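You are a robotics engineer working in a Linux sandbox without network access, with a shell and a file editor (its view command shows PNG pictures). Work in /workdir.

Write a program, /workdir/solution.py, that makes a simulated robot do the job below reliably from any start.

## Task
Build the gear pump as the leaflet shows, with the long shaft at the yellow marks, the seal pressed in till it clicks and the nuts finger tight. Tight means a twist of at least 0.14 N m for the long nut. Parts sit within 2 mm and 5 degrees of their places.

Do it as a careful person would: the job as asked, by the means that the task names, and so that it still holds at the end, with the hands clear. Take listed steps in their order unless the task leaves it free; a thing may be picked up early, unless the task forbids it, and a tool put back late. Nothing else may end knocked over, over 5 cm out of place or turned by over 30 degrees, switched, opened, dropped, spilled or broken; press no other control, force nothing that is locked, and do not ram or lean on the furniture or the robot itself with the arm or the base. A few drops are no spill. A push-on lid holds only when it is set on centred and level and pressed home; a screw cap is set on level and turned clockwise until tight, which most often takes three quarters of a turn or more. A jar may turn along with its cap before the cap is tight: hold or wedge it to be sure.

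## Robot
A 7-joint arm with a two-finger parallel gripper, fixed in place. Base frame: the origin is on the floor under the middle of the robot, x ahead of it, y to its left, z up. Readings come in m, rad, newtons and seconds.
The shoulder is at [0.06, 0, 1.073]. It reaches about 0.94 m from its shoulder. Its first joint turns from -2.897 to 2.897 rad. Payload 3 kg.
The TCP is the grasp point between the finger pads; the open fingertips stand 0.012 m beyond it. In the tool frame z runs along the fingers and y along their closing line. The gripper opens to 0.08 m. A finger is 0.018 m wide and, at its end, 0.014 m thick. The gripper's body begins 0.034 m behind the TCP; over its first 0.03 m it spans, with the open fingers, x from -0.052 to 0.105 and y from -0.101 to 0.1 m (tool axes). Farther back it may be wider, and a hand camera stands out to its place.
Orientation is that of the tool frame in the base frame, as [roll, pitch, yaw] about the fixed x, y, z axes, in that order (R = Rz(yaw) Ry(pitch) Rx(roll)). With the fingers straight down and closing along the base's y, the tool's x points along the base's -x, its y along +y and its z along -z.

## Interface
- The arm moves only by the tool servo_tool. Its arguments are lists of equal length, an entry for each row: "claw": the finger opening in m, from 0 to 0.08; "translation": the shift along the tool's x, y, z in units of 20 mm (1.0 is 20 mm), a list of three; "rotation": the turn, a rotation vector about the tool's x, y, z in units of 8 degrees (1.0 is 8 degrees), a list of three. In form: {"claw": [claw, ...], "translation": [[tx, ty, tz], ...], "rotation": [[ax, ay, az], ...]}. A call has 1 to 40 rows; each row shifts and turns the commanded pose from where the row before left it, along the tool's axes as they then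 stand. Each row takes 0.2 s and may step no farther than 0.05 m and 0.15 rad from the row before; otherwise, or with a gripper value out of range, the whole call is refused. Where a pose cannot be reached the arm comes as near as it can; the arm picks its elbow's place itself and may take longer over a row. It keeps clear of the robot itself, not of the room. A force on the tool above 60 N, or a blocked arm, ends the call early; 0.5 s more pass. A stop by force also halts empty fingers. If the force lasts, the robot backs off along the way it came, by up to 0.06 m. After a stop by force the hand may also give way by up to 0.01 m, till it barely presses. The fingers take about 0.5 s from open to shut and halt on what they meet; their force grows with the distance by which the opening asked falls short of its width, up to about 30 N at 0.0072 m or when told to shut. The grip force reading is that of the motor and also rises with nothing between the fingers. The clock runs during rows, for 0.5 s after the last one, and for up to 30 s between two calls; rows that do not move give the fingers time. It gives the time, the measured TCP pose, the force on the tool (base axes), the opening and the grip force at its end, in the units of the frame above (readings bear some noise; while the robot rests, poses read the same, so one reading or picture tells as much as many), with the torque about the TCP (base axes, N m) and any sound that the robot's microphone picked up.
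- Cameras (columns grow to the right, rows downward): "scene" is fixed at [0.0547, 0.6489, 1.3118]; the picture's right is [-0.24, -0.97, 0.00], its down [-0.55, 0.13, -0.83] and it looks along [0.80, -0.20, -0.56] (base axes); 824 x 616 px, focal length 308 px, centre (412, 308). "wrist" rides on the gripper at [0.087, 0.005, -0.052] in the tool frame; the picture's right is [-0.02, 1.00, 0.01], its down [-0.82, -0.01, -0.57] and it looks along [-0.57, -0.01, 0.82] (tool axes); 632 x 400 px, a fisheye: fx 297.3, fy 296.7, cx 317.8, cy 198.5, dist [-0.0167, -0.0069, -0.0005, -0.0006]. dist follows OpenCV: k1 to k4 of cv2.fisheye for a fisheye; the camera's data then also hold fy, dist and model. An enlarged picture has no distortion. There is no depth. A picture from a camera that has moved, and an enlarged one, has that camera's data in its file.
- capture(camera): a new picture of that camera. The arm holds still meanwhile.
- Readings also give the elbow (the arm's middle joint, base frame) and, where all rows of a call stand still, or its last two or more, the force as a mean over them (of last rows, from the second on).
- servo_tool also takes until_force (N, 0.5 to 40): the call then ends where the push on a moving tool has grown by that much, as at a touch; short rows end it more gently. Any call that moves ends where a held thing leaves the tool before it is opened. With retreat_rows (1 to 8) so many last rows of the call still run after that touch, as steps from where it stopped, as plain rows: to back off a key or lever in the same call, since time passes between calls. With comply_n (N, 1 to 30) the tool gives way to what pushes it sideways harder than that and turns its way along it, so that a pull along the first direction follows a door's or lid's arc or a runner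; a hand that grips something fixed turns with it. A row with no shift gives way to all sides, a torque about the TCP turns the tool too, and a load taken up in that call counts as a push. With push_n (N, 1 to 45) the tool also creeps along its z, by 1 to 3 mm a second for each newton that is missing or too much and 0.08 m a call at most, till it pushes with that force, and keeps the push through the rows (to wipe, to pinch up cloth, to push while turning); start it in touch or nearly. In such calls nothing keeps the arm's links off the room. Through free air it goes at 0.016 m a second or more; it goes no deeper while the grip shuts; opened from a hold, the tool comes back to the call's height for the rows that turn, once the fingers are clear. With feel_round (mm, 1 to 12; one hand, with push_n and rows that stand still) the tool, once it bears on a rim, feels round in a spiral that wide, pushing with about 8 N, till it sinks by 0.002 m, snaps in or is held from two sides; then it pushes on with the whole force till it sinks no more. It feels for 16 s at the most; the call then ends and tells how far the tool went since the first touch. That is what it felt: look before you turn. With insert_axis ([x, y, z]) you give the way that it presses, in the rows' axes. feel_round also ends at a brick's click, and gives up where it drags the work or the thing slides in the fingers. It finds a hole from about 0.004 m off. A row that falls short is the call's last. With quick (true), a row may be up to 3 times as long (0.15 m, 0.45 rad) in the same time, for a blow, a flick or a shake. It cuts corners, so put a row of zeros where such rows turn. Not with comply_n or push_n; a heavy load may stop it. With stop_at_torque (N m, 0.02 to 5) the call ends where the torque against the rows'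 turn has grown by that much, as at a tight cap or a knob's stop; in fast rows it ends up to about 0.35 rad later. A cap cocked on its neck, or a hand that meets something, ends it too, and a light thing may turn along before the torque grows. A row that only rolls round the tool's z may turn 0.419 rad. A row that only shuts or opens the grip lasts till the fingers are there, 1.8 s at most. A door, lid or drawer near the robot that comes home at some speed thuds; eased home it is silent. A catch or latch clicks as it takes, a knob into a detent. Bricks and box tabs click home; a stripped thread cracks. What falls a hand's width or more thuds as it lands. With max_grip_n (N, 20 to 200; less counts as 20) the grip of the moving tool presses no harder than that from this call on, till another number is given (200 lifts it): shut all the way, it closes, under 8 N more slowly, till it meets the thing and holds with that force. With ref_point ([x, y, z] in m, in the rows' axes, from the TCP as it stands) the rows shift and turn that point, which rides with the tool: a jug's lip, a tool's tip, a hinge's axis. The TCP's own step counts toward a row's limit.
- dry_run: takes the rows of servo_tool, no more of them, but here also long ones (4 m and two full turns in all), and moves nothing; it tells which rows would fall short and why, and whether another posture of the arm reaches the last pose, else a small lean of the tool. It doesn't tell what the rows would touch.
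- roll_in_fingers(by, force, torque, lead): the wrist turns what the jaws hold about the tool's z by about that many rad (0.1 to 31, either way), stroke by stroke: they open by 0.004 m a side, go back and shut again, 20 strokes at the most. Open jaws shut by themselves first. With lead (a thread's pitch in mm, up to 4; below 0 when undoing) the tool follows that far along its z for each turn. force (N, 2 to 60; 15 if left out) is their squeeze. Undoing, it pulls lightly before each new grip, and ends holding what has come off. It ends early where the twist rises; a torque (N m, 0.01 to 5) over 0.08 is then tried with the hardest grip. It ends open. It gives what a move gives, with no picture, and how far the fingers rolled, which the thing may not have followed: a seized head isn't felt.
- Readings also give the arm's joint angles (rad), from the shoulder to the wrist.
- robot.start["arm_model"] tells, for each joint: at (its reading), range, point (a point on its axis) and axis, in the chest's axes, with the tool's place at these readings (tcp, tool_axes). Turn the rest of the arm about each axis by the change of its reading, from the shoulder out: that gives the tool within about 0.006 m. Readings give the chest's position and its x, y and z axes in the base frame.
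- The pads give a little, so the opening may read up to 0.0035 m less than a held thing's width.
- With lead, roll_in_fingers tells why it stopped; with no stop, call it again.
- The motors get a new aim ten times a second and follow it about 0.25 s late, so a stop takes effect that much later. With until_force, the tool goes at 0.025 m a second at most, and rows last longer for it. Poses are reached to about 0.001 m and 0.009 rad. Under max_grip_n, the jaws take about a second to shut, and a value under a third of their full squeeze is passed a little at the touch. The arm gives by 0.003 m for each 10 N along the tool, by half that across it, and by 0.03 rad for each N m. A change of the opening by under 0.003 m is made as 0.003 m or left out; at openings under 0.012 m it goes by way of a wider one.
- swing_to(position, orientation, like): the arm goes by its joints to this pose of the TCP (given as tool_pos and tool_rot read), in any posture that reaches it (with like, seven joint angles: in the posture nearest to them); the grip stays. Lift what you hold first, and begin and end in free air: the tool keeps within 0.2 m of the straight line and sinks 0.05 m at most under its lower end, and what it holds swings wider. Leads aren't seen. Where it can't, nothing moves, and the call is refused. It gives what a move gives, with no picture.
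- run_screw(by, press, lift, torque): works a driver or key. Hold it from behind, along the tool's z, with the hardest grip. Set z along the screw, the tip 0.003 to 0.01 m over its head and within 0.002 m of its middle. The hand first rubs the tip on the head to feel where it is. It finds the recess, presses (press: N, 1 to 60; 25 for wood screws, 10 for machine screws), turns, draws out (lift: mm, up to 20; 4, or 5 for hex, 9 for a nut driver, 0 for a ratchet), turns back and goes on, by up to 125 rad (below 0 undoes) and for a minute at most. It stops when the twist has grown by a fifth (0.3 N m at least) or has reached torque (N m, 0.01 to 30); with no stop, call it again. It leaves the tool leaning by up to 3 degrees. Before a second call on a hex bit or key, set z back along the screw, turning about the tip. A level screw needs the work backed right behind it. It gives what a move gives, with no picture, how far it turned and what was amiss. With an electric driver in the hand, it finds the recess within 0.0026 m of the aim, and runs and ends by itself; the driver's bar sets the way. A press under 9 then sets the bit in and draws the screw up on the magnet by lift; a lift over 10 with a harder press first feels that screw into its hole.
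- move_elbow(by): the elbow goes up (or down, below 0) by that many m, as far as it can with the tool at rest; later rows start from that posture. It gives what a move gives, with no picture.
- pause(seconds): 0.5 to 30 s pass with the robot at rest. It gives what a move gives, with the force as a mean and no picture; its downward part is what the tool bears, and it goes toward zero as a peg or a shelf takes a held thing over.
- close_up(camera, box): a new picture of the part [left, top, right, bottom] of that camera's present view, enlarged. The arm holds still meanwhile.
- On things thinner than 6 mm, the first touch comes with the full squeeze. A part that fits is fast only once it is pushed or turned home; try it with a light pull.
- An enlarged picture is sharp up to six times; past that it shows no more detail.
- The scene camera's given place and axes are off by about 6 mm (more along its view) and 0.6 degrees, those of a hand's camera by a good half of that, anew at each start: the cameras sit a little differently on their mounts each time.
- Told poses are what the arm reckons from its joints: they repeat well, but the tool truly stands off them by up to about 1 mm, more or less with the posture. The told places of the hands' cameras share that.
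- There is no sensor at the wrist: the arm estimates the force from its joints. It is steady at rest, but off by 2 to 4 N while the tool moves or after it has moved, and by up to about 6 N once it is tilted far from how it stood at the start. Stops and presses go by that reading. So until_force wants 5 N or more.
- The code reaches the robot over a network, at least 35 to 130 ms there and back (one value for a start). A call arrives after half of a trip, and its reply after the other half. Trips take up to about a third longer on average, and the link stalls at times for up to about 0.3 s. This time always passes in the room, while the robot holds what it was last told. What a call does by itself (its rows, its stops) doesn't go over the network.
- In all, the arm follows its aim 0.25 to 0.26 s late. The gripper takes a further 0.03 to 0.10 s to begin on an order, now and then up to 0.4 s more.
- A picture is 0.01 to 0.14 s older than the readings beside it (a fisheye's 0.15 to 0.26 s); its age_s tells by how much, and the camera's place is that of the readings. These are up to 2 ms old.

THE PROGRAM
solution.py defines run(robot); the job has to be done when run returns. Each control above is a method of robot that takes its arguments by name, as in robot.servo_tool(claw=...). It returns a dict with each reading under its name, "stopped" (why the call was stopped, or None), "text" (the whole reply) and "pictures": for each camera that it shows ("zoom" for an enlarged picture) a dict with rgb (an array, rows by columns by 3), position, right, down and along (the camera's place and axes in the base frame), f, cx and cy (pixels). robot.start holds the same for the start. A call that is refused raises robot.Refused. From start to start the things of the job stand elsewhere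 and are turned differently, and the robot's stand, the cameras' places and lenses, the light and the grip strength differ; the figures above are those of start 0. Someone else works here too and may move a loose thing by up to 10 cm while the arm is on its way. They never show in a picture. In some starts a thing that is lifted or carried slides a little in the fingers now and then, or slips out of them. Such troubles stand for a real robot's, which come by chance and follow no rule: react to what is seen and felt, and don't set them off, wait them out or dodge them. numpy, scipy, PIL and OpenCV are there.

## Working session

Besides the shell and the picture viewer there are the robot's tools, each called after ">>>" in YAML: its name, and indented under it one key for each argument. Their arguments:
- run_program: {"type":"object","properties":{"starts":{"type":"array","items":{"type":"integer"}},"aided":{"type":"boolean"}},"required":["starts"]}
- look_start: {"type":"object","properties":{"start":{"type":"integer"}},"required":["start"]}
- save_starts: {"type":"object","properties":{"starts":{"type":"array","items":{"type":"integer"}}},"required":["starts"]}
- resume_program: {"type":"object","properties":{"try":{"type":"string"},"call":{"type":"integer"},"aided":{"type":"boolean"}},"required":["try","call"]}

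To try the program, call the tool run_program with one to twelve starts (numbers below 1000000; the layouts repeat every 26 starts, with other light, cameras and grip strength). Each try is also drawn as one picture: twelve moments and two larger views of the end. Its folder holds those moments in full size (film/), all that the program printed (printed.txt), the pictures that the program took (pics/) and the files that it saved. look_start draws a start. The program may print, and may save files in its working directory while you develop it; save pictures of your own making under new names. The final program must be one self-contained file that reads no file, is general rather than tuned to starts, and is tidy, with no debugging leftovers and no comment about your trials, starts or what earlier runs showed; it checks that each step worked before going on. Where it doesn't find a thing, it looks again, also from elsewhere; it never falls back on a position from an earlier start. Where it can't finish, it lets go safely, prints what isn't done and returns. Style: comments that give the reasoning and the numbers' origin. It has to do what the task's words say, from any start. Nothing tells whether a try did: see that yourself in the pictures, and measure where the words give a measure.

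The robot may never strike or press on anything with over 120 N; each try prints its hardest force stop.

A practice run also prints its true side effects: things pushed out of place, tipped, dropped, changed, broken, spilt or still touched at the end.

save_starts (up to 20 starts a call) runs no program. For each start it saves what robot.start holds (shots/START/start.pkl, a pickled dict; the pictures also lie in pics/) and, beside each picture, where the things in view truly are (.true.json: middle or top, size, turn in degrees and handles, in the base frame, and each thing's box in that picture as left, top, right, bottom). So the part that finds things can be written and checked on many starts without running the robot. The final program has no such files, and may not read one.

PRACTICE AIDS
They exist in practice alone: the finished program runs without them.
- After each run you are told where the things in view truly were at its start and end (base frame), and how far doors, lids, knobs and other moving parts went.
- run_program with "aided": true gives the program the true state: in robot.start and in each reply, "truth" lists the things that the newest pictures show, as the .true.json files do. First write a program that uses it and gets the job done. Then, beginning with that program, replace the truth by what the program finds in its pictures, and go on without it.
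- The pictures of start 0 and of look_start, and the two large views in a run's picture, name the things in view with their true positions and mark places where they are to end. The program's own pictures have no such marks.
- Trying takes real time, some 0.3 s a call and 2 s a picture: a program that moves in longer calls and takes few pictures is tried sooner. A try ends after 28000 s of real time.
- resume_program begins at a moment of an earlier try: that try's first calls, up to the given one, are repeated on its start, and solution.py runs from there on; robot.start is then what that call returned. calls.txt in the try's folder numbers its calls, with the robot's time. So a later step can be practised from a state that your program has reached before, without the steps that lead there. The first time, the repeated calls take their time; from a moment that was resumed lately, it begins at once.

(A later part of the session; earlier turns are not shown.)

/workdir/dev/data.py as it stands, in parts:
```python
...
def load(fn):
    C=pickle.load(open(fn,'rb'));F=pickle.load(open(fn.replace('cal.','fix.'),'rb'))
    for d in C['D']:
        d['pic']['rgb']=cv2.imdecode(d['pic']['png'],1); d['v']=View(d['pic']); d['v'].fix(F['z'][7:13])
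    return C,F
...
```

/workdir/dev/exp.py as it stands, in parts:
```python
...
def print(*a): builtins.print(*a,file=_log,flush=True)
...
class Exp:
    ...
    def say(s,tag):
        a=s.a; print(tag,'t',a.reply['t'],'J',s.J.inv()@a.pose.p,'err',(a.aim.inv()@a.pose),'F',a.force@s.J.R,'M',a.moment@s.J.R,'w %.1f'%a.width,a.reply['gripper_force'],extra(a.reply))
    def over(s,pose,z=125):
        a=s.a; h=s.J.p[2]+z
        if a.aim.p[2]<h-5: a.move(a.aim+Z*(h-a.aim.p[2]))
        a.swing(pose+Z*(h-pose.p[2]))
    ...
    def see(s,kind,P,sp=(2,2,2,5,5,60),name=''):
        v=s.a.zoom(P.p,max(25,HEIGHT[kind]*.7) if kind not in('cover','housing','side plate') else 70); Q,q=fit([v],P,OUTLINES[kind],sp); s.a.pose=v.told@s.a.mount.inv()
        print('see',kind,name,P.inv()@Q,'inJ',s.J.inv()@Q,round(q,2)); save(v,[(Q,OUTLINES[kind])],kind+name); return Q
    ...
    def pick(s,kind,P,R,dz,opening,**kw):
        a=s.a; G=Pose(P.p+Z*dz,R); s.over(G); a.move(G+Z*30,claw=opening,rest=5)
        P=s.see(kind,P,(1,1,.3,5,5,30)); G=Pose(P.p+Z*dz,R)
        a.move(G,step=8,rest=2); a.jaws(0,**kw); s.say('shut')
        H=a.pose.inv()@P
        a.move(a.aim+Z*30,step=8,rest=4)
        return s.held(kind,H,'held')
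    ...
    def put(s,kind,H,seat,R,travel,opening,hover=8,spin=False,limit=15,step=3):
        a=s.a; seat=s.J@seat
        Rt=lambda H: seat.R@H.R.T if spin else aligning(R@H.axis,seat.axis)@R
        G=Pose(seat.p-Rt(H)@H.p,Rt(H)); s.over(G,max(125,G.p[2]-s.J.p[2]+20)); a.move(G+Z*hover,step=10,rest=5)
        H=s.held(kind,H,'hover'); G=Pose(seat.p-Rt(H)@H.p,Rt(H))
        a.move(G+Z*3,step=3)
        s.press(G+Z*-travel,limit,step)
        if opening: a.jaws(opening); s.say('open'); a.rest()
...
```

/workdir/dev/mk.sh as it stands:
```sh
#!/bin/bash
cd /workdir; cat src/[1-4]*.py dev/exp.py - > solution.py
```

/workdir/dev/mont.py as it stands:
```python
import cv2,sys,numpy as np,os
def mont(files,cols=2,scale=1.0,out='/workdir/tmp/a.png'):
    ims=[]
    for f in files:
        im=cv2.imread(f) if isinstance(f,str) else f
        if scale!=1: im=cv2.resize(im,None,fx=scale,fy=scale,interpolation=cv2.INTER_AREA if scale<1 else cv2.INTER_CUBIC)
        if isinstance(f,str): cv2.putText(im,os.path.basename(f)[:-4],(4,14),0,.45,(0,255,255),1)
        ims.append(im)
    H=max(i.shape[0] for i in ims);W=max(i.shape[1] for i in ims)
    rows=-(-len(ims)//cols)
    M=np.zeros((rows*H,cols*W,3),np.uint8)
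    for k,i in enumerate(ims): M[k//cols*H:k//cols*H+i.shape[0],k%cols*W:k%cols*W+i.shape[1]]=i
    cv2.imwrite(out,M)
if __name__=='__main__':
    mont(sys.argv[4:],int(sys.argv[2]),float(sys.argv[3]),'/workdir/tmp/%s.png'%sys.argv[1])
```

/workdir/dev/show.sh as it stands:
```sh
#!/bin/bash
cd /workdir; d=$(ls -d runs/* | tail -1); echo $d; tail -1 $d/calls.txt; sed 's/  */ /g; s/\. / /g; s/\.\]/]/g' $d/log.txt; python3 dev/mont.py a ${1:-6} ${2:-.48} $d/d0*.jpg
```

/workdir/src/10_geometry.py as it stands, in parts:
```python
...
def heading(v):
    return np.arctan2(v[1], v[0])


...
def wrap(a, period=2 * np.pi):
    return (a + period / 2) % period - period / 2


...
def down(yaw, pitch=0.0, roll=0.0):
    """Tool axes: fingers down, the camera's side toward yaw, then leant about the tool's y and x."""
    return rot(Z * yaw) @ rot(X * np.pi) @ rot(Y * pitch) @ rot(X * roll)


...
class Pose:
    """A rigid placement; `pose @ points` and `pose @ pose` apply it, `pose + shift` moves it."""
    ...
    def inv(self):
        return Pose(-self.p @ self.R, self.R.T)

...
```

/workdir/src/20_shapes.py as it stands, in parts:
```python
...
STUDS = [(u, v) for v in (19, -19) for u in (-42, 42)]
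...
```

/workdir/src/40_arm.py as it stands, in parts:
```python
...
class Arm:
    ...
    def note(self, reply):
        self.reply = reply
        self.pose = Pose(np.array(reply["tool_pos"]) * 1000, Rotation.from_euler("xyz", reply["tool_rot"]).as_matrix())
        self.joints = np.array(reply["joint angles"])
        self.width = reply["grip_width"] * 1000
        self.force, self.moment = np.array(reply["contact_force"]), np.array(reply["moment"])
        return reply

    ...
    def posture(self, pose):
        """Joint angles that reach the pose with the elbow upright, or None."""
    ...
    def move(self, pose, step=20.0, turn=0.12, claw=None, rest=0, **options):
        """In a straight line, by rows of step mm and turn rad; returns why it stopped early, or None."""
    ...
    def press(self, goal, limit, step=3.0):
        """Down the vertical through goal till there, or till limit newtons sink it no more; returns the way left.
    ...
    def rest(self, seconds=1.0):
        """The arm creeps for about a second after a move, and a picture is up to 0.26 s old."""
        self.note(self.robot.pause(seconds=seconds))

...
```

```bash
cd /workdir && cat dev/core.py; cat dev/data.py; tail -30 runs/019_start0/log.txt; ls runs/019_start0 runs/019_start0/film
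```

```text
import numpy as np, cv2, pickle, time, builtins, base64
from scipy.optimize import least_squares
from scipy.spatial.transform import Rotation
np.set_printoptions(precision=2,suppress=True,linewidth=200)
X,Y,Z=np.eye(3)
def rot(v): return cv2.Rodrigues(np.asarray(v,float))[0]
def rotvec(R): return Rotation.from_matrix(R).as_rotvec()
norm=np.linalg.norm
def unit(v): return v/norm(v,axis=-1,keepdims=True)
class Pose:
    def __init__(s,p=(0,0,0),R=np.eye(3)): s.p=np.array(p,float); s.R=np.array(R,float)
    def __matmul__(s,o):
        if isinstance(o,Pose): return Pose(s.p+s.R@o.p,s.R@o.R)
        return s.p+np.asarray(o,float)@s.R.T
    def inv(s): return Pose(-s.p@s.R,s.R.T)
    def __add__(s,d): return Pose(s.p+d,s.R)
    def nudged(s,x): return s@Pose(x[:3],rot(np.asarray(x[3:6])/1000))
    def twist(s): return np.r_[s.p,rotvec(s.R)*1000]
    def __repr__(s): return str(s.twist())
def down(yaw,pitch=0,roll=0):
    c,s=np.cos(yaw),np.sin(yaw)
    return np.array([[c,s,0],[s,-c,0],[0,0,-1.]])@rot([0,pitch,0])@rot([roll,0,0])
def campose(w):
    U,_,V=np.linalg.svd(np.c_[w['right'],w['down'],w['along']]); return Pose(np.array(w['position'])*1000,U@V)
class View:
    def __init__(s,pic,fix=np.zeros(6)):
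        s.rgb=pic['rgb']; s.told=campose(pic); s.pose=s.told.nudged(fix)
        s.f=pic['f']; s.c=np.array([pic['cx'],pic['cy']])-.5
        s.g=cv2.GaussianBlur(s.rgb.astype(np.float32),(0,0),.8)
        s.pic=pic
    def proj(s,P):
        q=(P-s.pose.p)@s.pose.R; return s.c+s.f*q[...,:2]/q[...,2:]
    def sample(s,uv):
        m=uv.astype(np.float32); m=m if m.ndim==3 else m[None]
        return cv2.remap(s.g,m[...,0],m[...,1],cv2.INTER_CUBIC,borderMode=cv2.BORDER_REPLICATE).reshape(uv.shape[:-1]+(3,))
    def edges(s,P,N,T,S,r):
        uv=s.proj(P); t=unit(s.proj(P+T*.05)-uv)
        n=np.c_[t[:,1],-t[:,0]]; n*=np.where((n*(s.proj(P+N*.05)-uv)).sum(1)<0,-1,1)[:,None]
        k=np.arange(-r-1,r+1.01,.5)
        pr=s.sample(uv[:,None]+n[:,None]*k[None,:,None])
        d=pr[:,:-2]-pr[:,2:]; k=k[1:-1]
        g=np.where(S[:,None]==0,np.sqrt((d*d).mean(2)),d.mean(2)*S[:,None])
        peak=np.zeros_like(g,bool); peak[:,1:-1]=(g[:,1:-1]>=g[:,:-2])&(g[:,1:-1]>g[:,2:])&(g[:,1:-1]>2)
        i=(peak*np.sqrt(g.clip(0))*np.exp(-.5*(k/r/.8)**2)).argmax(1); ok=peak.any(1); i=i.clip(1,len(k)-2); j=np.arange(len(i))
        a,b,c=g[j,i-1],g[j,i],g[j,i+1]
        d=k[i]+.5*(.5*(a-c)/np.minimum(a-2*b+c,-1e-6)).clip(-1,1)
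        ok&=(uv>r+2).all(1)&(uv<np.array(s.rgb.shape[1::-1])-r-3).all(1)
        return uv+n*d[:,None],n,ok
def circle(x,y,z,r,sg=1,n=36,S=1):
    a=(np.arange(n)+.5)*2*np.pi/n; N=np.c_[np.cos(a),np.sin(a),0*a]
    return np.c_[np.array([x,y,z])+N*r,N*sg,-N[:,1],N[:,0],0*a,0*a+S]
def poly(pts,z,n=6,S=1,m0=.2):
    pts=np.array(pts,float); L=[];c=pts.mean(0)
    for a,b in zip(pts,np.roll(pts,-1,0)):
        t=unit(b-a); m=np.array([t[1],-t[0]]); m*=np.sign(m@(a-c))
        for u in np.linspace(m0,1-m0,n): L.append(np.r_[a+(b-a)*u,z,m,0,t,0,S])
    return np.array(L)
def hexagon(x,y,r): t=np.arange(6)*np.pi/3; return np.c_[x+r*np.cos(t),y+r*np.sin(t)]
def jig_model():
    L=[]
    for a in(1,-1):
        L+=[circle(a*13.5,0,0,9.9,-1,48),circle(0,a*21.5,0,4.85,-1)]
        for b in(1,-1): L+=[circle(a*42,b*19,62.5,3.0,1,24),poly(hexagon(a*69,b*49,5.5),-24.65,3)]
    L+=[poly([(-26.2,-54.1),(-.8,-54.1),(-13.5,-34.8)],-25.7,12),poly([(-75.1,-16.2),(-75.1,16.2),(-54.8,0)],-25.7,12)]
    return np.vstack(L)
JIG=jig_model()
def scaled(M,s): M=M.copy(); M[:,:3]*=s; return M
def edges(v,pose,M,r): return v.edges(pose@M[:,:3],M[:,3:6]@pose.R.T,M[:,6:9]@pose.R.T,M[:,9],r)
def slide(v,pose,M,reach,step):
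    """coarse search across the line of sight"""
    k=np.arange(-reach,reach+1e-6,step); D=np.stack(np.meshgrid(k,k),-1).reshape(-1,2)
    q=v.pose.inv()@(pose@M[:,:3]); sh=D[:,None,:]*(v.f/q[:,2])[None,:,None]
    a=v.sample(v.proj(pose@(M[:,:3]-M[:,3:6]*step*.7))+sh); b=v.sample(v.proj(pose@(M[:,:3]+M[:,3:6]*step*.7))+sh)
    d=a-b; g=np.where(M[:,9]==0,np.sqrt((d*d).mean(2)),d.mean(2)*M[:,9])
    return pose+v.pose.R[:,:2]@D[g.clip(-40,40).sum(1).argmax()]
def fit(V,pose,M,sig,radii=(10,6,4,3,2),prior=None):
    prior=prior or pose; x=(prior.inv()@pose).twist()
    for r in radii:
        E=[edges(v,prior.nudged(x),M,r) for v in V]
        def f(x):
            P=prior.nudged(x)@M[:,:3]; c=r/5
            e=np.concatenate([((v.proj(P)-e[0])*e[1]).sum(1)[e[2]] for v,e in zip(V,E)])
            return np.r_[np.sign(e)*c*np.sqrt(np.log1p((e/c)**2)),x/sig]
        res=least_squares(f,x,method='lm',diff_step=None); x=res.x
    return prior.nudged(x),(abs(res.fun[:-6])<.55).sum()/len(M)/len(V)
def draw(v,P,k=1):
    im=cv2.resize(v.rgb[...,::-1],None,fx=k,fy=k,interpolation=cv2.INTER_CUBIC)
    for u in v.proj(P): cv2.circle(im,tuple((((u+.5)*k-.5)*16).astype(int).clip(-9999,99999)),10,(0,0,255),-1,cv2.LINE_AA,4)
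    return im
class Arm:
    def __init__(s,robot,start=None):
        start=start or robot.start
        s.r=robot; s.take(start)
        w=s.w=start['pictures']['wrist']; s.mount=s.pose.inv()@campose(w); s.fix=np.zeros(6)
        m=start['arm_model']; c=np.array(start['chest position'])
        s.q0=np.array(m['at']); s.lim=np.array(m['range']); s.pts=(np.array(m['point'])+c)*1000; s.ax=np.array(m['axis'])
        s.tcp0=(np.array(m['tcp'])+c)*1000; s.R0=np.array(m['tool_axes']).T
        if 'tool_pos' in robot.start: s.take(robot.start)
        s.claw=min(80,s.width); s.aim=s.pose
    def fk(s,q):
        R=np.eye(3);t=np.zeros(3);A=[];P=[]
        for a,p,d in zip(s.ax,s.pts,q-s.q0):
            A.append(R@a);P.append(R@p+t)
            R=R@rot(a*d); t=P[-1]-R@p
        p=R@s.tcp0+t; A=np.array(A)
        return p,R@s.R0,np.c_[np.cross(A,p-np.array(P))/300,A].T
    def ik(s,pose):
        p,R=pose.p,pose.R
        d=p-s.pts[0]; az=np.arctan2(d[1],d[0]); y=np.arctan2(R[0,1],-R[1,1])
        q7=(az+np.pi-y+3.93)%(2*np.pi)-3.93
        q=np.array([az,.5,0,1.7,0,.9,q7]); fr=[0,1,3,4,5,6]
        for i in range(40):
            pp,RR,J=s.fk(q); e=np.r_[(p-pp)/300,rotvec(R@RR.T)]
            if norm(e)<1e-3:
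                return q if (q>s.lim[:,0]+.05).all() and (q<s.lim[:,1]-.05).all() and q[3]>.66 else None
            J=J[:,fr]; dq=np.linalg.solve(J.T@J+1e-4*np.eye(6),J.T@e); q[fr]+=dq/max(1,abs(dq).max()/.4)
    def take(s,o):
        s.o=o; s.pose=Pose(np.array(o['tool_pos'])*1000,Rotation.from_euler('xyz',o['tool_rot']).as_matrix()); s.q=np.array(o['joint angles']); s.width=o['grip_width']*1000
        s.F=np.array(o['contact_force']); return o
    def go(s,pose,claw=None,step=30,rest=0,turn=.14,**kw):
        if claw is not None: s.claw=claw
        r=rotvec(s.aim.R.T@pose.R); d=pose.p-s.aim.p
        n=int(max(1,np.ceil(norm(d)/step),np.ceil(norm(r)/turn)))
        T=[((s.aim.R@rot(r*i/n)).T@d/n/20).tolist() for i in range(n)]
        o=s.take(s.r.servo_tool(claw=[s.claw/1000]*(n+rest),translation=T+[[0,0,0]]*rest,rotation=[(r/n/np.radians(8)).tolist()]*n+[[0,0,0]]*rest,**kw))
        s.aim=pose
        if o['stopped'] or norm(s.pose.p-pose.p)>3 or 'push_n' in kw or 'comply_n' in kw: print('   SYNC',o['stopped'],s.pose.p-pose.p); s.aim=s.pose
        return o
    def swing(s,pose):
        q=s.ik(pose)
        if q is None: print('no ik'); return False
        try: o=s.take(s.r.swing_to(position=(pose.p/1000).tolist(),orientation=Rotation.from_matrix(pose.R).as_euler('xyz').tolist(),like=q.tolist()))
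        except s.r.Refused as e: print('refused',e); return False
        s.aim=pose
        if o['stopped'] or norm(s.pose.p-pose.p)>3: print('   SYNC',o['stopped'],s.pose.p-pose.p); s.aim=s.pose
        return True
    def wait(s,t=1.): return s.take(s.r.pause(seconds=t))
    def zoom(s,P,half):
        q=(s.pose@s.mount.nudged(s.fix)).inv()@P; w=s.w
        th=np.arctan2(np.hypot(q[0],q[1]),q[2]); k=w['dist']
        td=th*(1+k[0]*th**2+k[1]*th**4+k[2]*th**6+k[3]*th**8)
        c=np.array([w['cx'],w['cy']])+w['f']*td*q[:2]/np.hypot(q[0],q[1])
        h=w['f']*half/norm(q)
        box=[max(0,c[0]-h),max(0,c[1]-h),min(632,c[0]+h),min(400,c[1]+h)]
        s.last=s.r.close_up(camera='wrist',box=[int(b) for b in box])
        return View(s.last['pictures']['zoom'],s.fix)
    def look(s,P,R,dist,up=0):
        if not s.swing(Pose(np.array(P)-R@(s.mount@(np.array([0,-np.sin(up),np.cos(up)])*dist)),R)): return False
        s.wait(); return True
def frame(T):
    pl=[t for t in T if t['name']=='side plate']
    dg=[t for t in T if t['name']=='drive gear']
    pl.sort(key=lambda t:norm(np.array(t['centre'])-dg[0]['centre']))
    u=np.array(dg[0]['centre'][:2])-pl[1]['centre'][:2]; L2=norm(u); s=L2/.478
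    yaw=np.arctan2(u[1],u[0])+.008; M=rot([0,0,yaw]); o=(np.array(pl[0]['centre'][:2])+dg[0]['centre'][:2])/2
    return Pose(np.r_[o,pl[0]['foot_top_z'][0]]*1000+M@[6,-9,34]*s,M),s
def heading(v): return np.arctan2(v[1],v[0])
def calibrate(a,J,s0):
    yaw=heading(J.R[:,0]); V=[];UV=[]; M=scaled(JIG,s0); K=JIG[::9,:3]
    for dy,tilt,dist in [(0,0,330),(0,0,200),(0,-.3,260),(-1.57,0,200),(-1.57,.4,200),(-1.57,0,330),(1.57,0,330),(1.57,.4,200),(1.57,0,200),(2.9,.6,260),(2.9,.6,180)]:
        if a.look(J.p,down(yaw-np.pi/2+dy,tilt),dist):
            v=a.zoom(J.p+Z*10,80); P,q=fit([v],slide(v,J,M,10,2),M,np.r_[99,99,99,30,30,30])
            V.append(v); UV.append(v.proj(P@(K*s0)))
    def f(z):
        out=[]
        for v,uv in zip(V,UV):
            v.pose=v.told.nudged(z[7:13]); out.append((v.proj(J.nudged(z)@(K*z[6]/100))-uv).ravel()*200/v.f)
        return np.r_[np.concatenate(out),z[7:13]*.01]
    r=least_squares(f,np.r_[np.zeros(6),s0*100,np.zeros(6)]); z=r.x
    print('cal',z,r.fun.std()); a.fix=z[7:13]
    return J.nudged(z),z[6]/100
_log=None
def print(*a):
    global _log
    _log=_log or open('log.txt','w'); builtins.print(*a,file=_log,flush=True)
def pack(v,tag): p=dict(v.pic); p['png']=cv2.imencode('.png',p.pop('rgb'))[1]; p['tag']=tag; return p
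def unpack(p,fix): p=dict(p); p['rgb']=cv2.imdecode(p['png'],1); return View(p,fix)
def extra(o):
    return ' | '.join(l for l in o['text'].split('\n') if l.split(':')[0] not in ('t','tool_pos','tool_rot','contact_force','moment','grip_width','gripper_force','joint angles','elbow','chest position','chest axes'))[:600]
import sys,pickle,glob; sys.path.insert(0,'/workdir/dev')
from vis0 import *
from mont import mont
def load(fn):
    C=pickle.load(open(fn,'rb'));F=pickle.load(open(fn.replace('cal.','fix.'),'rb'))
    for d in C['D']:
        d['pic']['rgb']=cv2.imdecode(d['pic']['png'],1); d['v']=View(d['pic']); d['v'].fix(F['z'][7:13])
    return C,F
FN={int(f.split('start')[1].split('/')[0])%26:f for f in sorted(glob.glob('/workdir/runs/00[789]*/cal.pkl'))}
def ortho(v,F,us,vs,z):
    U,W=np.meshgrid(us,vs); X=F['J']+np.c_[U.ravel(),W.ravel(),U.ravel()*0+z]*F['s']@F['R'].T
    m=v.proj(X).reshape(*U.shape,2).astype(np.float32)
    d=np.linalg.norm((X-v.p)[:,:2],axis=1).reshape(U.shape); d[((m<0)|(m>631)).any(2)]=1e9; d[m[...,1]>530]+=500
    return cv2.remap(v.pic['rgb'],m[...,0],m[...,1],1)[...,::-1],d
shut t 518.1 J [-172.48    3.5   -23.66] err [-0.3  -0.27 -0.43 -0.59 -4.    0.32] F [-1.15 -0.61  0.9 ] M [ 0.17 -0.17  0.01] w 57.8 30.2 
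see side plate held [ 0.32  0.53  0.17  0.26  0.54 -0.11] inJ [-171.72    3.3    -2.61   -0.33    0.02    0.19] 0.6
hand [0.1  0.14 8.04] [   -1.01     0.11 -1000.  ] [1000.     -0.75   -1.01]
see side plate hover [-0.02  0.19 -0.23  1.5  -3.17 -0.48] inJ [ 0.27  0.24 73.27 -0.16  0.03  0.32] 0.59
hand [0.1  0.15 8.05] [   -0.96     0.39 -1000.  ] [1000.     -0.77   -0.96]
  p [ 0.1  0.1 35. ] [-1.  5.  1.] [-2. -3.  3.] 
  p [-0.1  0.4  6.5] [-4. -2.  2.] [-0. -5.  3.] 
left -0.20770760301331848
open t 540.8 J [ 0.1   0.07 36.34] err [0.23 0.03 0.21 2.62 1.74 0.18] F [-0.77 -1.56  1.4 ] M [ 0.04 -0.08 -0.02] w 67.6 0.0 
see side plate placed [-0.05 -0.43 -0.48 -0.27  0.13 -0.68] inJ [-0.05 -0.43 25.52 -0.27  0.13 -0.68] 0.39
see cover  [ 0.55  0.08 -0.2   0.93 -3.21 -4.31] inJ [ -83.84 -166.52  -31.13   -0.84   -2.21 -188.92] 0.65
shut t 552.6 J [ -84.2  -167.04  -24.83] err [-0.26  0.59 -0.3  -0.41 -0.    1.35] F [-1.63 -1.5   2.7 ] M [ 0.01 -0.35 -0.01] w 58.0 30.4 
see cover held [ 0.07 -0.32 -0.01 -0.    3.33  0.89] inJ [ -83.37 -166.62   -1.13   -0.71   -0.88 -188.03] 0.6
hand [0.01 0.17 5.94] [    2.3     -0.13 -1000.  ] [1000.      2.02    2.3 ]
see cover hover [ 0.48  0.14 -0.47  1.48 -3.49  0.77] inJ [ 0.26  0.44 81.73  1.58 -1.98 -1.2 ] 0.64
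hand [0.03 0.16 5.96] [    2.06     0.19 -1000.  ] [1000.      1.88    2.06]
  p [ 0.  -0.3  0.4] [-2.  1. -2.] [-2. -2.  5.] 
left 0.38162253598545703
open t 577.9 J [ 0.24  0.24 44.64] err [ 0.32 -0.12  0.2  -1.59 -1.28  1.83] F [-1.91 -1.53  1.8 ] M [ 0.09 -0.23  0.01] w 67.8 0.2 
see cover placed [ 0.17 -0.02 -0.32  2.73 -3.39 -0.09] inJ [ 0.17 -0.02 38.68  2.73 -3.39 -0.09] 0.42
see seal  [-0.29  0.25  0.14 -0.12  1.68  1.98] inJ [  234.19   -54.73   -37.33     0.21    -0.88 -2730.81] 0.59
shut t 590.0 J [234.14 -54.71 -26.57] err [ 0.    0.07  0.24 -3.59 -2.    1.15] F [-0.58 -0.55  1.8 ] M [ 0.04 -0.1   0.06] w 19.9 29.6 
see seal held [ 0.07  0.08  0.26 -1.14 -1.39  9.32] inJ [  234.53   -54.54    -6.77    -2.02     0.29 -2721.49] 0.38
hand [ 0.06  0.08 10.27] [    0.39     0.8  -1000.  ] [408.52 912.75   0.89]
see seal hover [-0.24  0.38 -0.27  2.53 -0.54  9.49] inJ [  -13.27     0.47    75.91    -0.1      1.28 -1143.44] 0.46
hand [-0.02  0.05 10.37] [    0.7      0.95 -1000.  ] [417.68 908.59   1.15]
  p [ 0.1 -0.  -0.6] [ 0.  4. -3.] [-0. -1.  3.] 
left -0.6148302527129772
open t 610.1 J [-13.43   0.03  62.96] err [ 0.08  0.01 -0.59  4.17  1.09  2.95] F [-0.58 -0.55  1.7 ] M [-0.03 -0.11 -0.01] w 31.9 0.0 
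see seal placed [ 0.32  0.15 -4.16 -0.79  4.74  0.  ] inJ [-13.18   0.15  47.84  -0.79   4.74   0.  ] 0.3
runs/019_start0:
calls.txt
d001_side_plate.jpg
d002_side_plateheld.jpg
d003_side_platehover.jpg
d004_side_platestaged.jpg
d005_side_plate.jpg
d006_side_plateheld.jpg
d007_side_platehover.jpg
d008_side_plateplaced.jpg
d009_cover.jpg
d010_coverheld.jpg
d011_coverhover.jpg
d012_coverplaced.jpg
d013_seal.jpg
d014_sealheld.jpg
d015_sealhover.jpg
d016_sealplaced.jpg
d017_ped.jpg
film
film.png
log.txt
pics
printed.txt
solution.py

runs/019_start0/film:
00_469s.png
01_494s.png
02_494s.png
03_522s.png
04_522s.png
05_551s.png
06_551s.png
07_581s.png
08_581s.png
09_613s.png
10_613s.png
11_617s.png
```

View /workdir/start0/pics/000_scene.png

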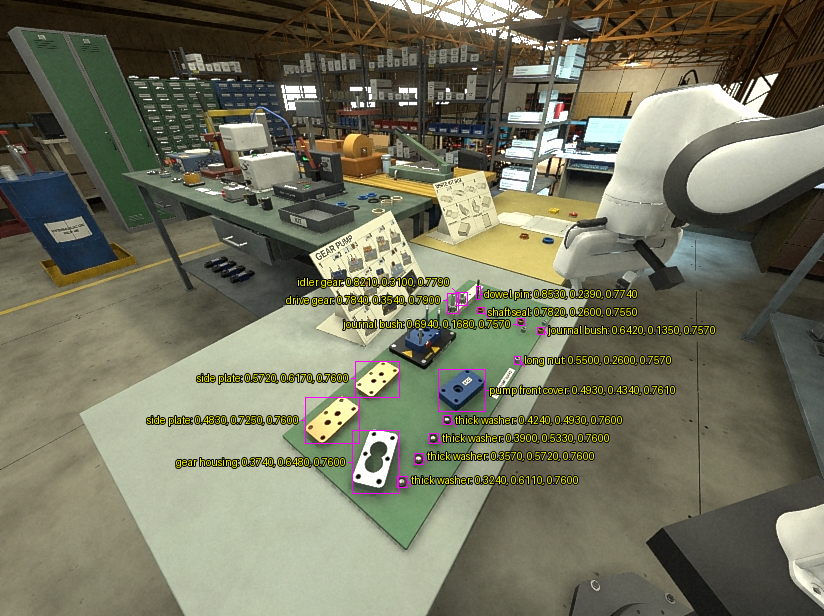

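```bash
cd /workdir && dev/mk.sh <<'E'
def run(robot):
    e=Exp(robot); a=e.a; J=e.J; az=lambda P:heading(P.p-a.shoulder)
    print({k:[J.inv()@P for P in v] for k,v in e.T.items() if k in('nut','washer')})
    G=Pose(J@(-13.5,0,52.8+12),down(e.yaw+np.pi))
    if a.posture(G) is None: G=Pose(G.p,down(e.yaw))
    e.over(G); a.move(G+Z*6,claw=14,rest=5); e.say('above')
    e.press(G+Z*-8,50,1.5); e.say('pressed')
    a.move(a.aim+Z*20,claw=40,rest=5)
    e.see('seal',J@Pose((-13.5,0,46)),(.3,.3,5,10,10,1),'pressed')
    for P,(u,v) in zip(e.T['washer'],STUDS):
        H=e.pick('washer',P,down(e.yaw+np.pi),9,32)
        e.put('washer',H,Pose((u,v,65)),down(e.yaw+(np.pi if u<0 else 0)),12.5,28)
        e.see('washer',J@Pose((u,v,52)),(.3,.3,5,10,10,1),'placed')
    a.move(a.aim+Z*40)
E
```

```text
(no output)
```

>>> resume_program:
  try: "019_start0"
  call: 466
  aided: true

```text
start 0: the program crashed; ended at 665 s after 40 calls; force stops 0; side effects: none; picture: runs/020_start0/film.png
truly, at the start (base frame, m): drive gear middle [0.784, 0.354, 0.79], turned -50.0 degrees; idler gear middle [0.821, 0.31, 0.779], turned -50.0 degrees; journal bush middle [0.694, 0.168, 0.757], turned -76.0 degrees; dowel pin middle [0.853, 0.239, 0.774], turned 159.0 degrees; side plate middle [0.572, 0.617, 0.76], turned -50.0 degrees; journal bush middle [0.642, 0.135, 0.757], turned -178.0 degrees; dowel pin middle [0.895, 0.221, 0.774], turned 91.0 degrees; side plate middle [0.483, 0.725, 0.76], turned -50.0 degrees; gear housing middle [0.374, 0.648, 0.76], turned -27.0 degrees; pump front cover middle [0.493, 0.434, 0.761], turned -61.0 degrees; thick washer middle [0.324, 0.611, 0.76], turned 121.0 degrees; thick washer middle [0.357, 0.572, 0.76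], turned -68.0 degrees; thick washer middle [0.39, 0.533, 0.76], turned -56.0 degrees; thick washer middle [0.424, 0.493, 0.76], turned 108.0 degrees; shaft seal middle [0.782, 0.26, 0.755], turned 153.0 degrees; long nut middle [0.55, 0.26, 0.757], turned 144.0 degrees
truly, at the end (base frame, m): drive gear middle [0.666, 0.485, 0.817], turned -122.0 degrees; side plate middle [0.675, 0.475, 0.794], turned -50.0 degrees; side plate middle [0.674, 0.475, 0.818], turned -50.0 degrees; gear housing middle [0.675, 0.475, 0.806], turned -50.0 degrees; pump front cover middle [0.675, 0.475, 0.831], turned -50.0 degrees; thick washer middle [0.324, 0.611, 0.76], turned 121.0 degrees; thick washer middle [0.357, 0.572, 0.76], turned -68.0 degrees; thick washer middle [0.391, 0.533, 0.76], turned -56.0 degrees; thick washer middle [0.424, 0.493, 0.76], turned 108.0 degrees; shaft seal middle [0.666, 0.485, 0.839], turned -117.0 degrees; long nut middle [0.55, 0.26, 0.757], turned 144.0 degrees; long nut middle [0.658, 0.18, 0.757], turned -46.0 degrees; long nut middle [0.673, 0.102, 0.757], turned 38.0 degrees; pump rear cover middle [0.675, 0.475, 0.802], turned -50.0 degrees; gear pump board middle [0.607, 0.419, 0.755], turned -50.0 degrees; leaflet middle [0.918, 0.57, 0.867], turned -41.0 degrees
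Traceback (most recent call last):
  File "solution.py", line 585, in run
    H=e.pick('washer',P,down(e.yaw+np.pi),9,32)
  File "solution.py", line 554, in pick
    a=s.a; G=Pose(P.p+Z*dz,R); s.over(G); a.move(G+Z*30,claw=opening,rest=5)
                               ~~~~~~^^^
  File "solution.py", line 540, in over
    a.swing(pose+Z*(h-pose.p[2]))
    ~~~~~~~^^^^^^^^^^^^^^^^^^^^^^
  File "solution.py", line 441, in swing
    raise Trouble("a pose is out of reach")
<run_path>.Trouble: a pose is out of reach
```

```bash
cd /workdir && dev/show.sh 2 1; python3 -c "
import pickle
C=pickle.load(open('runs/010_start0/cal.pkl','rb'));print(C['start']['arm_model']['range'])"
```

```text
runs/020_start0
506 664.9 s servo_tool
{'washer': [[-328.5 -183.99 -31.61 1.66 2.18 2991.89], [-277.41 -183.4 -31.67 -1.54 1 -306.78], [-226.33 -182.82 -31.74 -1.42 1.15 -97.34], [-173.84 -182.09 -31.8 1.32 2.21 2765 ]], 'nut': [[ 86.02 -233.43 -35.05 -2.01 -1.75 -2889.87]]}
above t 629.0 J [-13.64 0.09 70.76] err [ 0.14 0.08 0.04 1.6 -3 3.55] F [-1.34 -0.84 0 ] M [ 0.02 -0.16 -0.06] w 14.1 0.0 
 p [-0.3 0.2 8.3] [-1 -3 -4] [-1 -2 4] 
 p [-0.1 0.1 8.3] [ 2 -3 -4] [-2 -1 5] 
 p [-0.1 -0 8.3] [-4 -2 -3] [-1 -1 8] 
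 p [-0.1 -0.6 8.2] [-2 -0 -3] [-2 1 9] 
 p [-0.1 -0.5 8.1] [-0 -0 -4] [-1 0 12] 
 p [-0 -0.5 8.1] [ 2 -0 -4] [-2 -0 14] 
 p [-0 -0.5 8 ] [ 2 -1 -4] [-2 -2 16] 
 p [-0 -0.4 8 ] [ 2 -1 -4] [-2 -2 18] 
 p [-0 -0.3 8 ] [-4 -4 -4] [-2 -2 20] 
 p [-0 -0.3 7.9] [-2 -5 -4] [-1 -1 22] 
 p [ 0 -0.2 7.9] [-2 4 -3] [-2 -2 24] 
 p [ 0 -0.2 7.9] [-2 -1 -4] [-3 -1 25] 
 p [ 0 -0.2 7.9] [-2 -1 -4] [-3 -1 27] 
 p [ 0 -0.3 7.8] [ 0 -1 -4] [-1 -0 30] 
 p [-0 -0.4 7.8] [-6 -2 -4] [-2 0 31] 
 p [-0 -0.4 7.8] [-4 -2 -4] [-2 -0 32] 
 p [-0.1 -0.1 6.9] [-4 -2 -4] [-3 -1 33] heard: snap
 p [-0.1 -0.1 6.9] [-4 -2 -4] [-2 -2 35] 
 p [-0.1 -0.1 6.9] [ 1 -2 -2] [-3 -0 38] 
 p [-0.1 0 6.9] [-5 3 -2] [-2 -0 39] 
 p [ 0 -0 6.9] [-5 3 -2] [-2 -1 41] 
 p [ 0 -0 6.9] [-4 3 -2] [-3 -0 43] 
 p [-0 -0.1 6.8] [-2 3 -2] [-2 2 44] 
 p [-0 -0.1 6.8] [-2 1 -2] [-2 1 46] 
 p [-0 -0.1 6.8] [-4 1 -2] [-3 2 47] 
 p [-0 -0.1 6.8] [-4 1 -2] [-3 0 50] 
 p [ 0 -0.2 6.8] [-4 1 -2] [-3 0 50] 
 p [ 0 -0.2 6.8] [-4 1 -2] [-2 0 50] 
 p [ 0 -0.2 7.2] [-0 -2 -2] [-0 -1 3] 
left 6.755658020541659
pressed t 661.8 J [-13.48 -0.19 63.96] err [-0.03 -0.19 -0.4 0.41 -2 1.55] F [-0.18 -1.01 3.1 ] M [ 0.02 -0.08 -0.03] w 14.1 0.0 
see seal pressed [ 0.05 -0.1 1.29 0.65 -0.94 -0 ] inJ [-13.45 -0.1 47.29 0.65 -0.94 -0 ] 0.29
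[[-2.86234, 2.86234], [-1.72788, 1.72788], [-2.86234, 2.86234], [0.10472, 3.03687], [-2.86234, 2.86234], [-0.57596, 3.12414], [-3.64774, 2.07694]]
```

View /workdir/tmp/a.png

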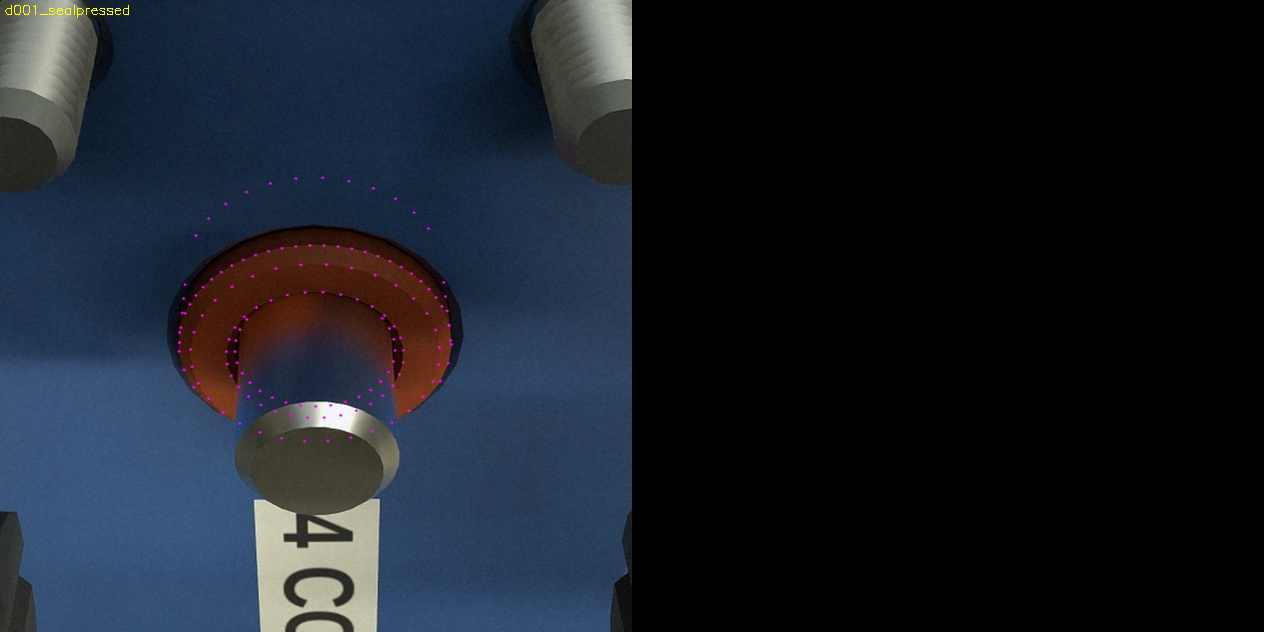

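```bash
cd /workdir && dev/mk.sh <<'E'
def run(robot):
    e=Exp(robot); a=e.a; J=e.J; az=lambda P:heading(P.p-a.shoulder)
    print([k for k in a.reply])
    for P,(u,v) in zip(e.T['washer'],STUDS):
        H=e.pick('washer',P,down(e.yaw),9,32)
        e.put('washer',H,Pose((u,v,65)),down(e.yaw),11.5,28)
        e.see('washer',J@Pose((u,v,52)),(.3,.3,5,10,10,1),'placed')
    P=e.T['nut'][0]; y=heading(P.R[:,0]); y=az(P)+np.pi+wrap(y-az(P)-np.pi,np.pi/3)
    H=e.pick('nut',P,down(y),7,28)
    e.put('nut',H,Pose((-42,19,69.5)),down(e.yaw),4,0,limit=6,step=1)
    e.say('on'); e.see('nut',J@Pose((-42,19,69)),(.3,.3,3,10,10,300),'on')
E
```

```text
(no output)
```

>>> resume_program:
  try: "020_start0"
  call: 506
  aided: true

```text
start 0: the program ran to its end; ended at 815 s after 111 calls; force stops 0; side effects: gp nut0 is still touched; picture: runs/021_start0/film.png
truly, at the start (base frame, m): drive gear middle [0.784, 0.354, 0.79], turned -50.0 degrees; idler gear middle [0.821, 0.31, 0.779], turned -50.0 degrees; journal bush middle [0.694, 0.168, 0.757], turned -76.0 degrees; dowel pin middle [0.853, 0.239, 0.774], turned 159.0 degrees; side plate middle [0.572, 0.617, 0.76], turned -50.0 degrees; journal bush middle [0.642, 0.135, 0.757], turned -178.0 degrees; dowel pin middle [0.895, 0.221, 0.774], turned 91.0 degrees; side plate middle [0.483, 0.725, 0.76], turned -50.0 degrees; gear housing middle [0.374, 0.648, 0.76], turned -27.0 degrees; pump front cover middle [0.493, 0.434, 0.761], turned -61.0 degrees; thick washer middle [0.324, 0.611, 0.76], turned 121.0 degrees; thick washer middle [0.357, 0.572, 0.76], turned -68.0 degrees; thick washer middle [0.39, 0.533, 0.76], turned -56.0 degrees; thick washer middle [0.424, 0.493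, 0.76], turned 108.0 degrees; shaft seal middle [0.782, 0.26, 0.755], turned 153.0 degrees; long nut middle [0.55, 0.26, 0.757], turned 144.0 degrees
truly, at the end (base frame, m): drive gear middle [0.666, 0.485, 0.817], turned -122.0 degrees; side plate middle [0.675, 0.475, 0.794], turned -50.0 degrees; side plate middle [0.674, 0.475, 0.818], turned -50.0 degrees; gear housing middle [0.675, 0.475, 0.806], turned -50.0 degrees; pump front cover middle [0.675, 0.475, 0.831], turned -50.0 degrees; thick washer middle [0.663, 0.519, 0.844], turned 121.0 degrees; thick washer middle [0.717, 0.455, 0.844], turned -67.0 degrees; thick washer middle [0.634, 0.495, 0.844], turned -55.0 degrees; thick washer middle [0.687, 0.43, 0.844], turned 108.0 degrees; shaft seal middle [0.666, 0.485, 0.839], turned -117.0 degrees; long nut middle [0.663, 0.519, 0.861], turned -111.0 degrees; pump rear cover middle [0.675, 0.475, 0.802], turned -50.0 degrees; gear pump board middle [0.607, 0.419, 0.755], turned -50.0 degrees; leaflet middle [0.918, 0.57, 0.867], turned -41.0 degrees
```

```bash
cd /workdir && dev/show.sh 8 .36
```

```text
runs/021_start0
617 814.8 s close_up
['stopped', 'text', 't', 'tool_pos', 'tool_rot', 'contact_force', 'mean force', 'moment', 'grip_width', 'gripper_force', 'joint angles', 'elbow', 'chest position', 'chest axes', 'truth', 'pictures']
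see washer [-0.27 -0.07 -0.05 -0.85 -0.34 0.61] inJ [-328.22 -183.96 -31.66 2.07 0.87 2992.5 ] 0.52
shut t 676.4 J [-328.1 -184.3 -22.91] err [0.11 0.35 0.25 1.59 0 0.95] F [-1.49 -1.49 1.3 ] M [ 0.07 -0.18 -0.02] w 16.8 29.6 
see washer held [ 0.26 0.29 -0.11 1.06 -2.99 4.58] inJ [-328.25 -183.72 -1.97 6.68 2.12 2997.07] 0.43
hand [-0.61 0.13 8.74] [ 5.92 -3.1 -999.98] [-989.77 -142.54 -5.41]
see washer hover [-0.49 -0.52 -0.2 -2.43 5.09 3.32] inJ [ -41.7 19.73 72.62 -1.79 -1.36 3001.94] 0.42
hand [-0.55 0.12 8.7 ] [ 5.06 -2.5 -999.98] [-990.15 -139.96 -4.66]
 p [-0.1 -0.1 -0.2] [-0 3 0] [-2 -1 3] 
 p [-0.1 -0.1 -0.2] [-0 3 0] [-2 -1 3] 
left -0.24084037804107084
open t 694.2 J [-41.51 18.95 61.96] err [-0 0.13 0.24 -2.27 -3.27 -0.05] F [-1.98 -1.61 1.9 ] M [ 0.05 -0.26 -0.02] w 27.7 0.0 
see washer placed [ 0.25 -0.03 -0.69 -0.05 2.82 0.01] inJ [-41.75 18.97 51.31 -0.05 2.82 0.01] 0.39
see washer [ 0.18 0.24 -0.13 1.06 -0.23 -0.72] inJ [-277.17 -183.23 -31.8 -0.53 0.61 -307.5 ] 0.5
shut t 705.8 J [-277.25 -183.52 -22.57] err [-0.09 0.3 -0.23 1.59 -2 1.96] F [-1.21 -0.68 2.1 ] M [-0 -0.13 0.05] w 16.8 29.7 
see washer held [-0.38 -0.37 -0.18 -2.28 1.47 3.48] inJ [-277.75 -183.44 -2.38 -2.56 2.42 -304.01] 0.4
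hand [-0.64 0.11 9.02] [ 2.59 -4 -999.99] [954.38 298.6 1.28]
see washer hover [ 0.1 0.06 -0.29 2.08 -1.24 -1.08] inJ [ 42.15 19.17 72.44 -0.15 -0.03 -302.26] 0.39
hand [-0.71 0.14 9.09] [ 3.87 -4.42 -999.98] [954.21 299.14 2.37]
left -0.7350860903553667
open t 724.2 J [42.83 19.43 62.96] err [ 0.18 -0.35 -0.36 -2.19 -3.09 -2.05] F [-1.79 -0.59 1.2 ] M [-0.02 -0.24 0.06] w 27.9 0.1 
see washer placed [ 0.19 0.46 -0.69 -1.89 3.25 0 ] inJ [42.19 19.46 51.31 -1.89 3.25 0 ] 0.36
see washer [ 0.3 0.91 -0.14 -0.08 0.52 -2.94] inJ [-225.94 -181.94 -31.88 -1.48 1.67 -100.28] 0.5
shut t 736.0 J [-225.25 -182.13 -22.64] err [ 0.69 0.2 -0.24 0.41 -0 -0.05] F [-1.17 -1.1 1.5 ] M [ 0.09 -0.11 0.07] w 16.8 29.2 
see washer held [-0.27 -0.21 -0.24 -0.66 2.07 1.7 ] inJ [-226.81 -182.36 -2.22 -2.03 3.76 -98.58] 0.37
hand [-1.26 0.14 9.02] [ 6.8 -1.09 -999.98] [995.21 97.5 6.66]
see washer hover [ 0.56 0.41 -0.12 3.62 -2.11 0.12] inJ [-41.49 -18.55 73.17 0.41 -1.41 -97.49] 0.41
hand [-1.2 0.16 8.98] [ 8.39 -0.42 -999.96] [995.22 97.29 8.31]
 p [ 0.3 0.1 11.7] [-2 3 0] [-1 -1 3] 
 p [ 0.5 -0.1 8.1] [-2 3 0] [-1 -1 3] 
 p [0.3 0.1 5.8] [-2 3 0] [-1 -1 3] 
left 0.32700756093481687
open t 753.8 J [-41.05 -18.79 62.61] err [-0.16 -0.07 0.2 -2.38 -2.6 -0.06] F [-1.57 -1.42 2 ] M [ 0.1 -0.24 0 ] w 27.7 0.0 
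see washer placed [ 0.3 0.03 -0.94 0.38 4.52 -0 ] inJ [-41.7 -18.97 51.06 0.38 4.52 -0 ] 0.39
see washer [ 0.04 -0.45 -0.08 -0.69 -0.34 -0.77] inJ [-173.71 -181.66 -31.88 1.61 1.16 2764.23] 0.52
shut t 765.0 J [-173.62 -181.99 -23 ] err [ 0.08 0.34 0.12 -1.59 -0 2.95] F [-1.84 -0.81 1.8 ] M [-0.04 -0.24 0.02] w 16.8 29.8 
see washer held [ 0.03 0.1 0.03 1.96 -3.2 0.59] inJ [-174.29 -181.9 -2.05 6.55 3.03 2764.82] 0.38
hand [-0.56 0.11 8.9 ] [ 6.62 0.26 -999.98] [-930.9 -365.21 -6.26]
see washer hover [-0.2 -0.17 -0.44 0.74 0.74 2.65] inJ [ 42.14 -18.47 72.97 0.45 0.75 2769.44] 0.41
hand [-0.83 0.15 9.11] [ 9.88 -2.09 -999.95] [-932.4 -361.34 -8.46]
 p [ 0.2 -0.4 3 ] [-2 4 -1] [-2 0 3] 
left -0.6086925167458048
open t 782.9 J [ 42.77 -18.79 62.51] err [ 0.04 -0.09 0.11 -1.87 -4.1 0.93] F [-1.63 -0.72 2.1 ] M [ 0.08 -0.19 0.02] w 27.9 0.0 
see washer placed [ 0.26 0.02 -0.74 0.51 5.71 -0 ] inJ [ 42.26 -18.98 51.26 0.51 5.71 -0 ] 0.37
see nut [ 0.06 -0.4 0.13 0.55 0.4 -10.52] inJ [ 85.87 -233.06 -34.91 -1.32 -2.49 -2900.39] 0.79
shut t 795.4 J [ 85.92 -232.93 -27.95] err [-0.12 -0.01 0.03 1.59 -0 -1.71] F [-1.72 -1.3 1.6 ] M [ 0.11 -0.3 0.05] w 12.4 29.8 
see nut held [ 0.23 -0.17 0.04 -2.24 -1.56 5.28] inJ [ 85.69 -233.33 -4.58 -3.97 0.49 -2895.11] 0.62
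hand [-0.06 0.18 6.92] [ 1.14 -5.68 -999.98] [493.36 869.81 -4.38]
see nut hover [-0.13 0.62 -0.36 4.29 0.15 -2.75] inJ [ -41.61 18.94 77.48 4.11 0.82 -1058.55] 0.6
hand [0.01 0.15 6.92] [ 0.96 -4.49 -999.99] [491.37 870.94 -3.44]
 p [-0 -0.3 3.4] [ 1 2 -1] [-3 -4 3] 
 p [-0 -0.3 3.4] [ 1 4 -1] [-3 -4 5] 
 p [-0 -0.3 3.4] [ 1 4 -1] [-3 -5 6] 
 p [-0.1 -0.3 3.4] [-2 2 -2] [-1 -5 7] 
left 3.4471450518111624
on t 814.8 J [-42.04 18.78 75.86] err [-0.02 0.34 -0 -2.27 -2.16 1.96] F [-1.6 -1.78 2 ] M [ 0.07 -0.15 0.08] w 12.6 30.0 
see nut on [ 0.3 -0.18 -0.23 -2.19 -0.77 -12.94] inJ [-41.7 18.82 68.77 -2.19 -0.77 -12.94] 0.62
```

View /workdir/tmp/a.png

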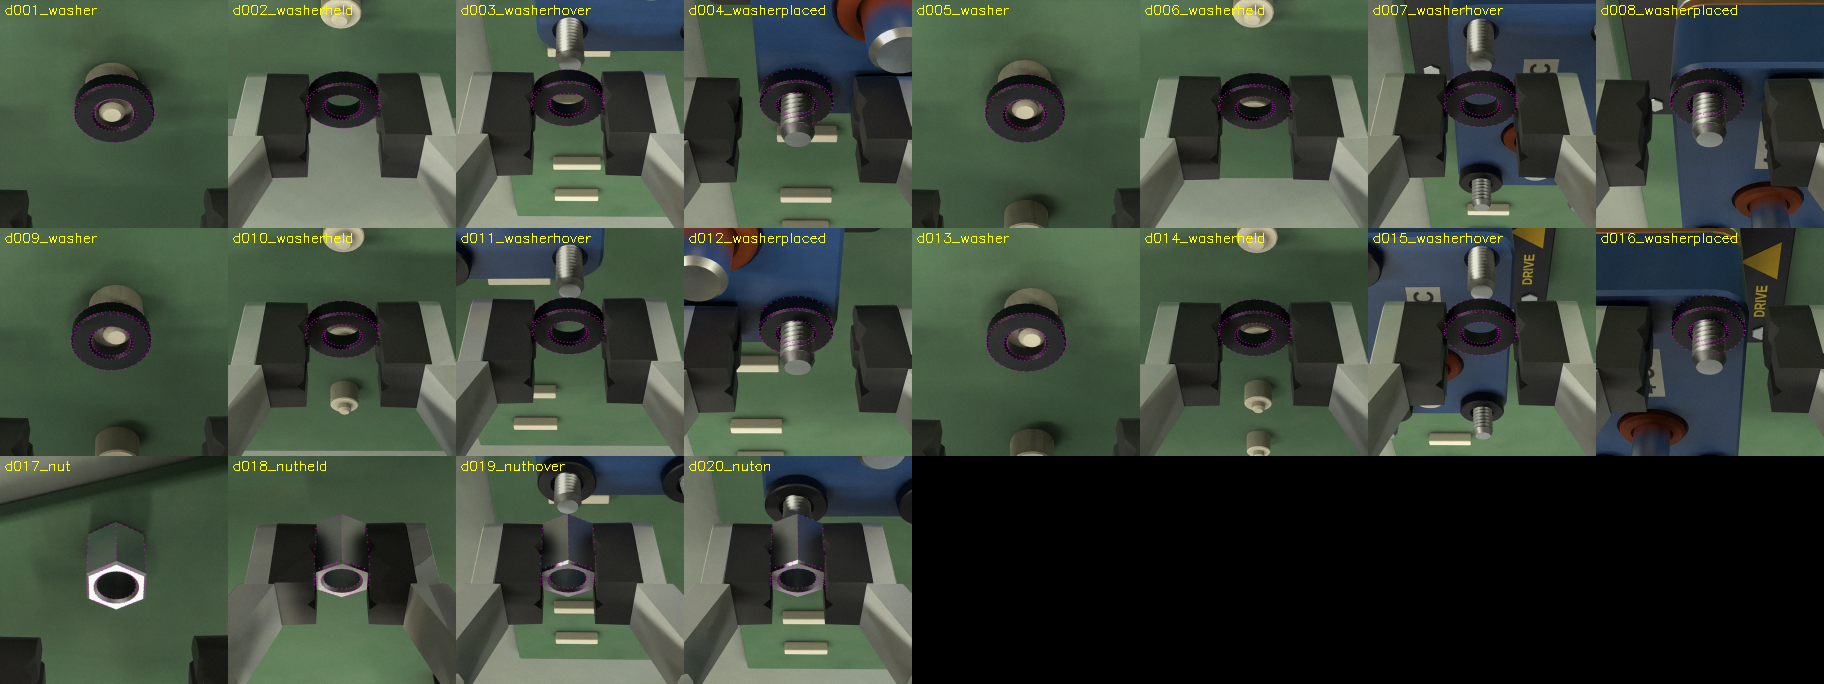

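```bash
cd /workdir && dev/mk.sh <<'E'
def run(robot):
    e=Exp(robot); a=e.a; J=e.J; az=lambda P:heading(P.p-a.shoulder)
    z=68.8
    for i in range(6):
        r=a.note(robot.roll_in_fingers(by=6.28 if i<2 else 12.56,force=15,torque=.2,lead=1.25)); a.aim=a.pose; a.claw=a.width
        e.say('roll'); print(a.joints,(J.inv()@a.pose).R[:,0],(J.inv()@a.pose).R[:,2]*1000)
        a.rest(); z=J.inv()@a.pose.p; Q=e.see('nut',J@Pose((-42,19,z[2]-7)),(.3,.3,2,10,10,400),'on')
        print([t for t in a.robot.capture(camera='wrist')['truth'] if t['name']=='long nut'][:1])
E
```

```text
(no output)
```

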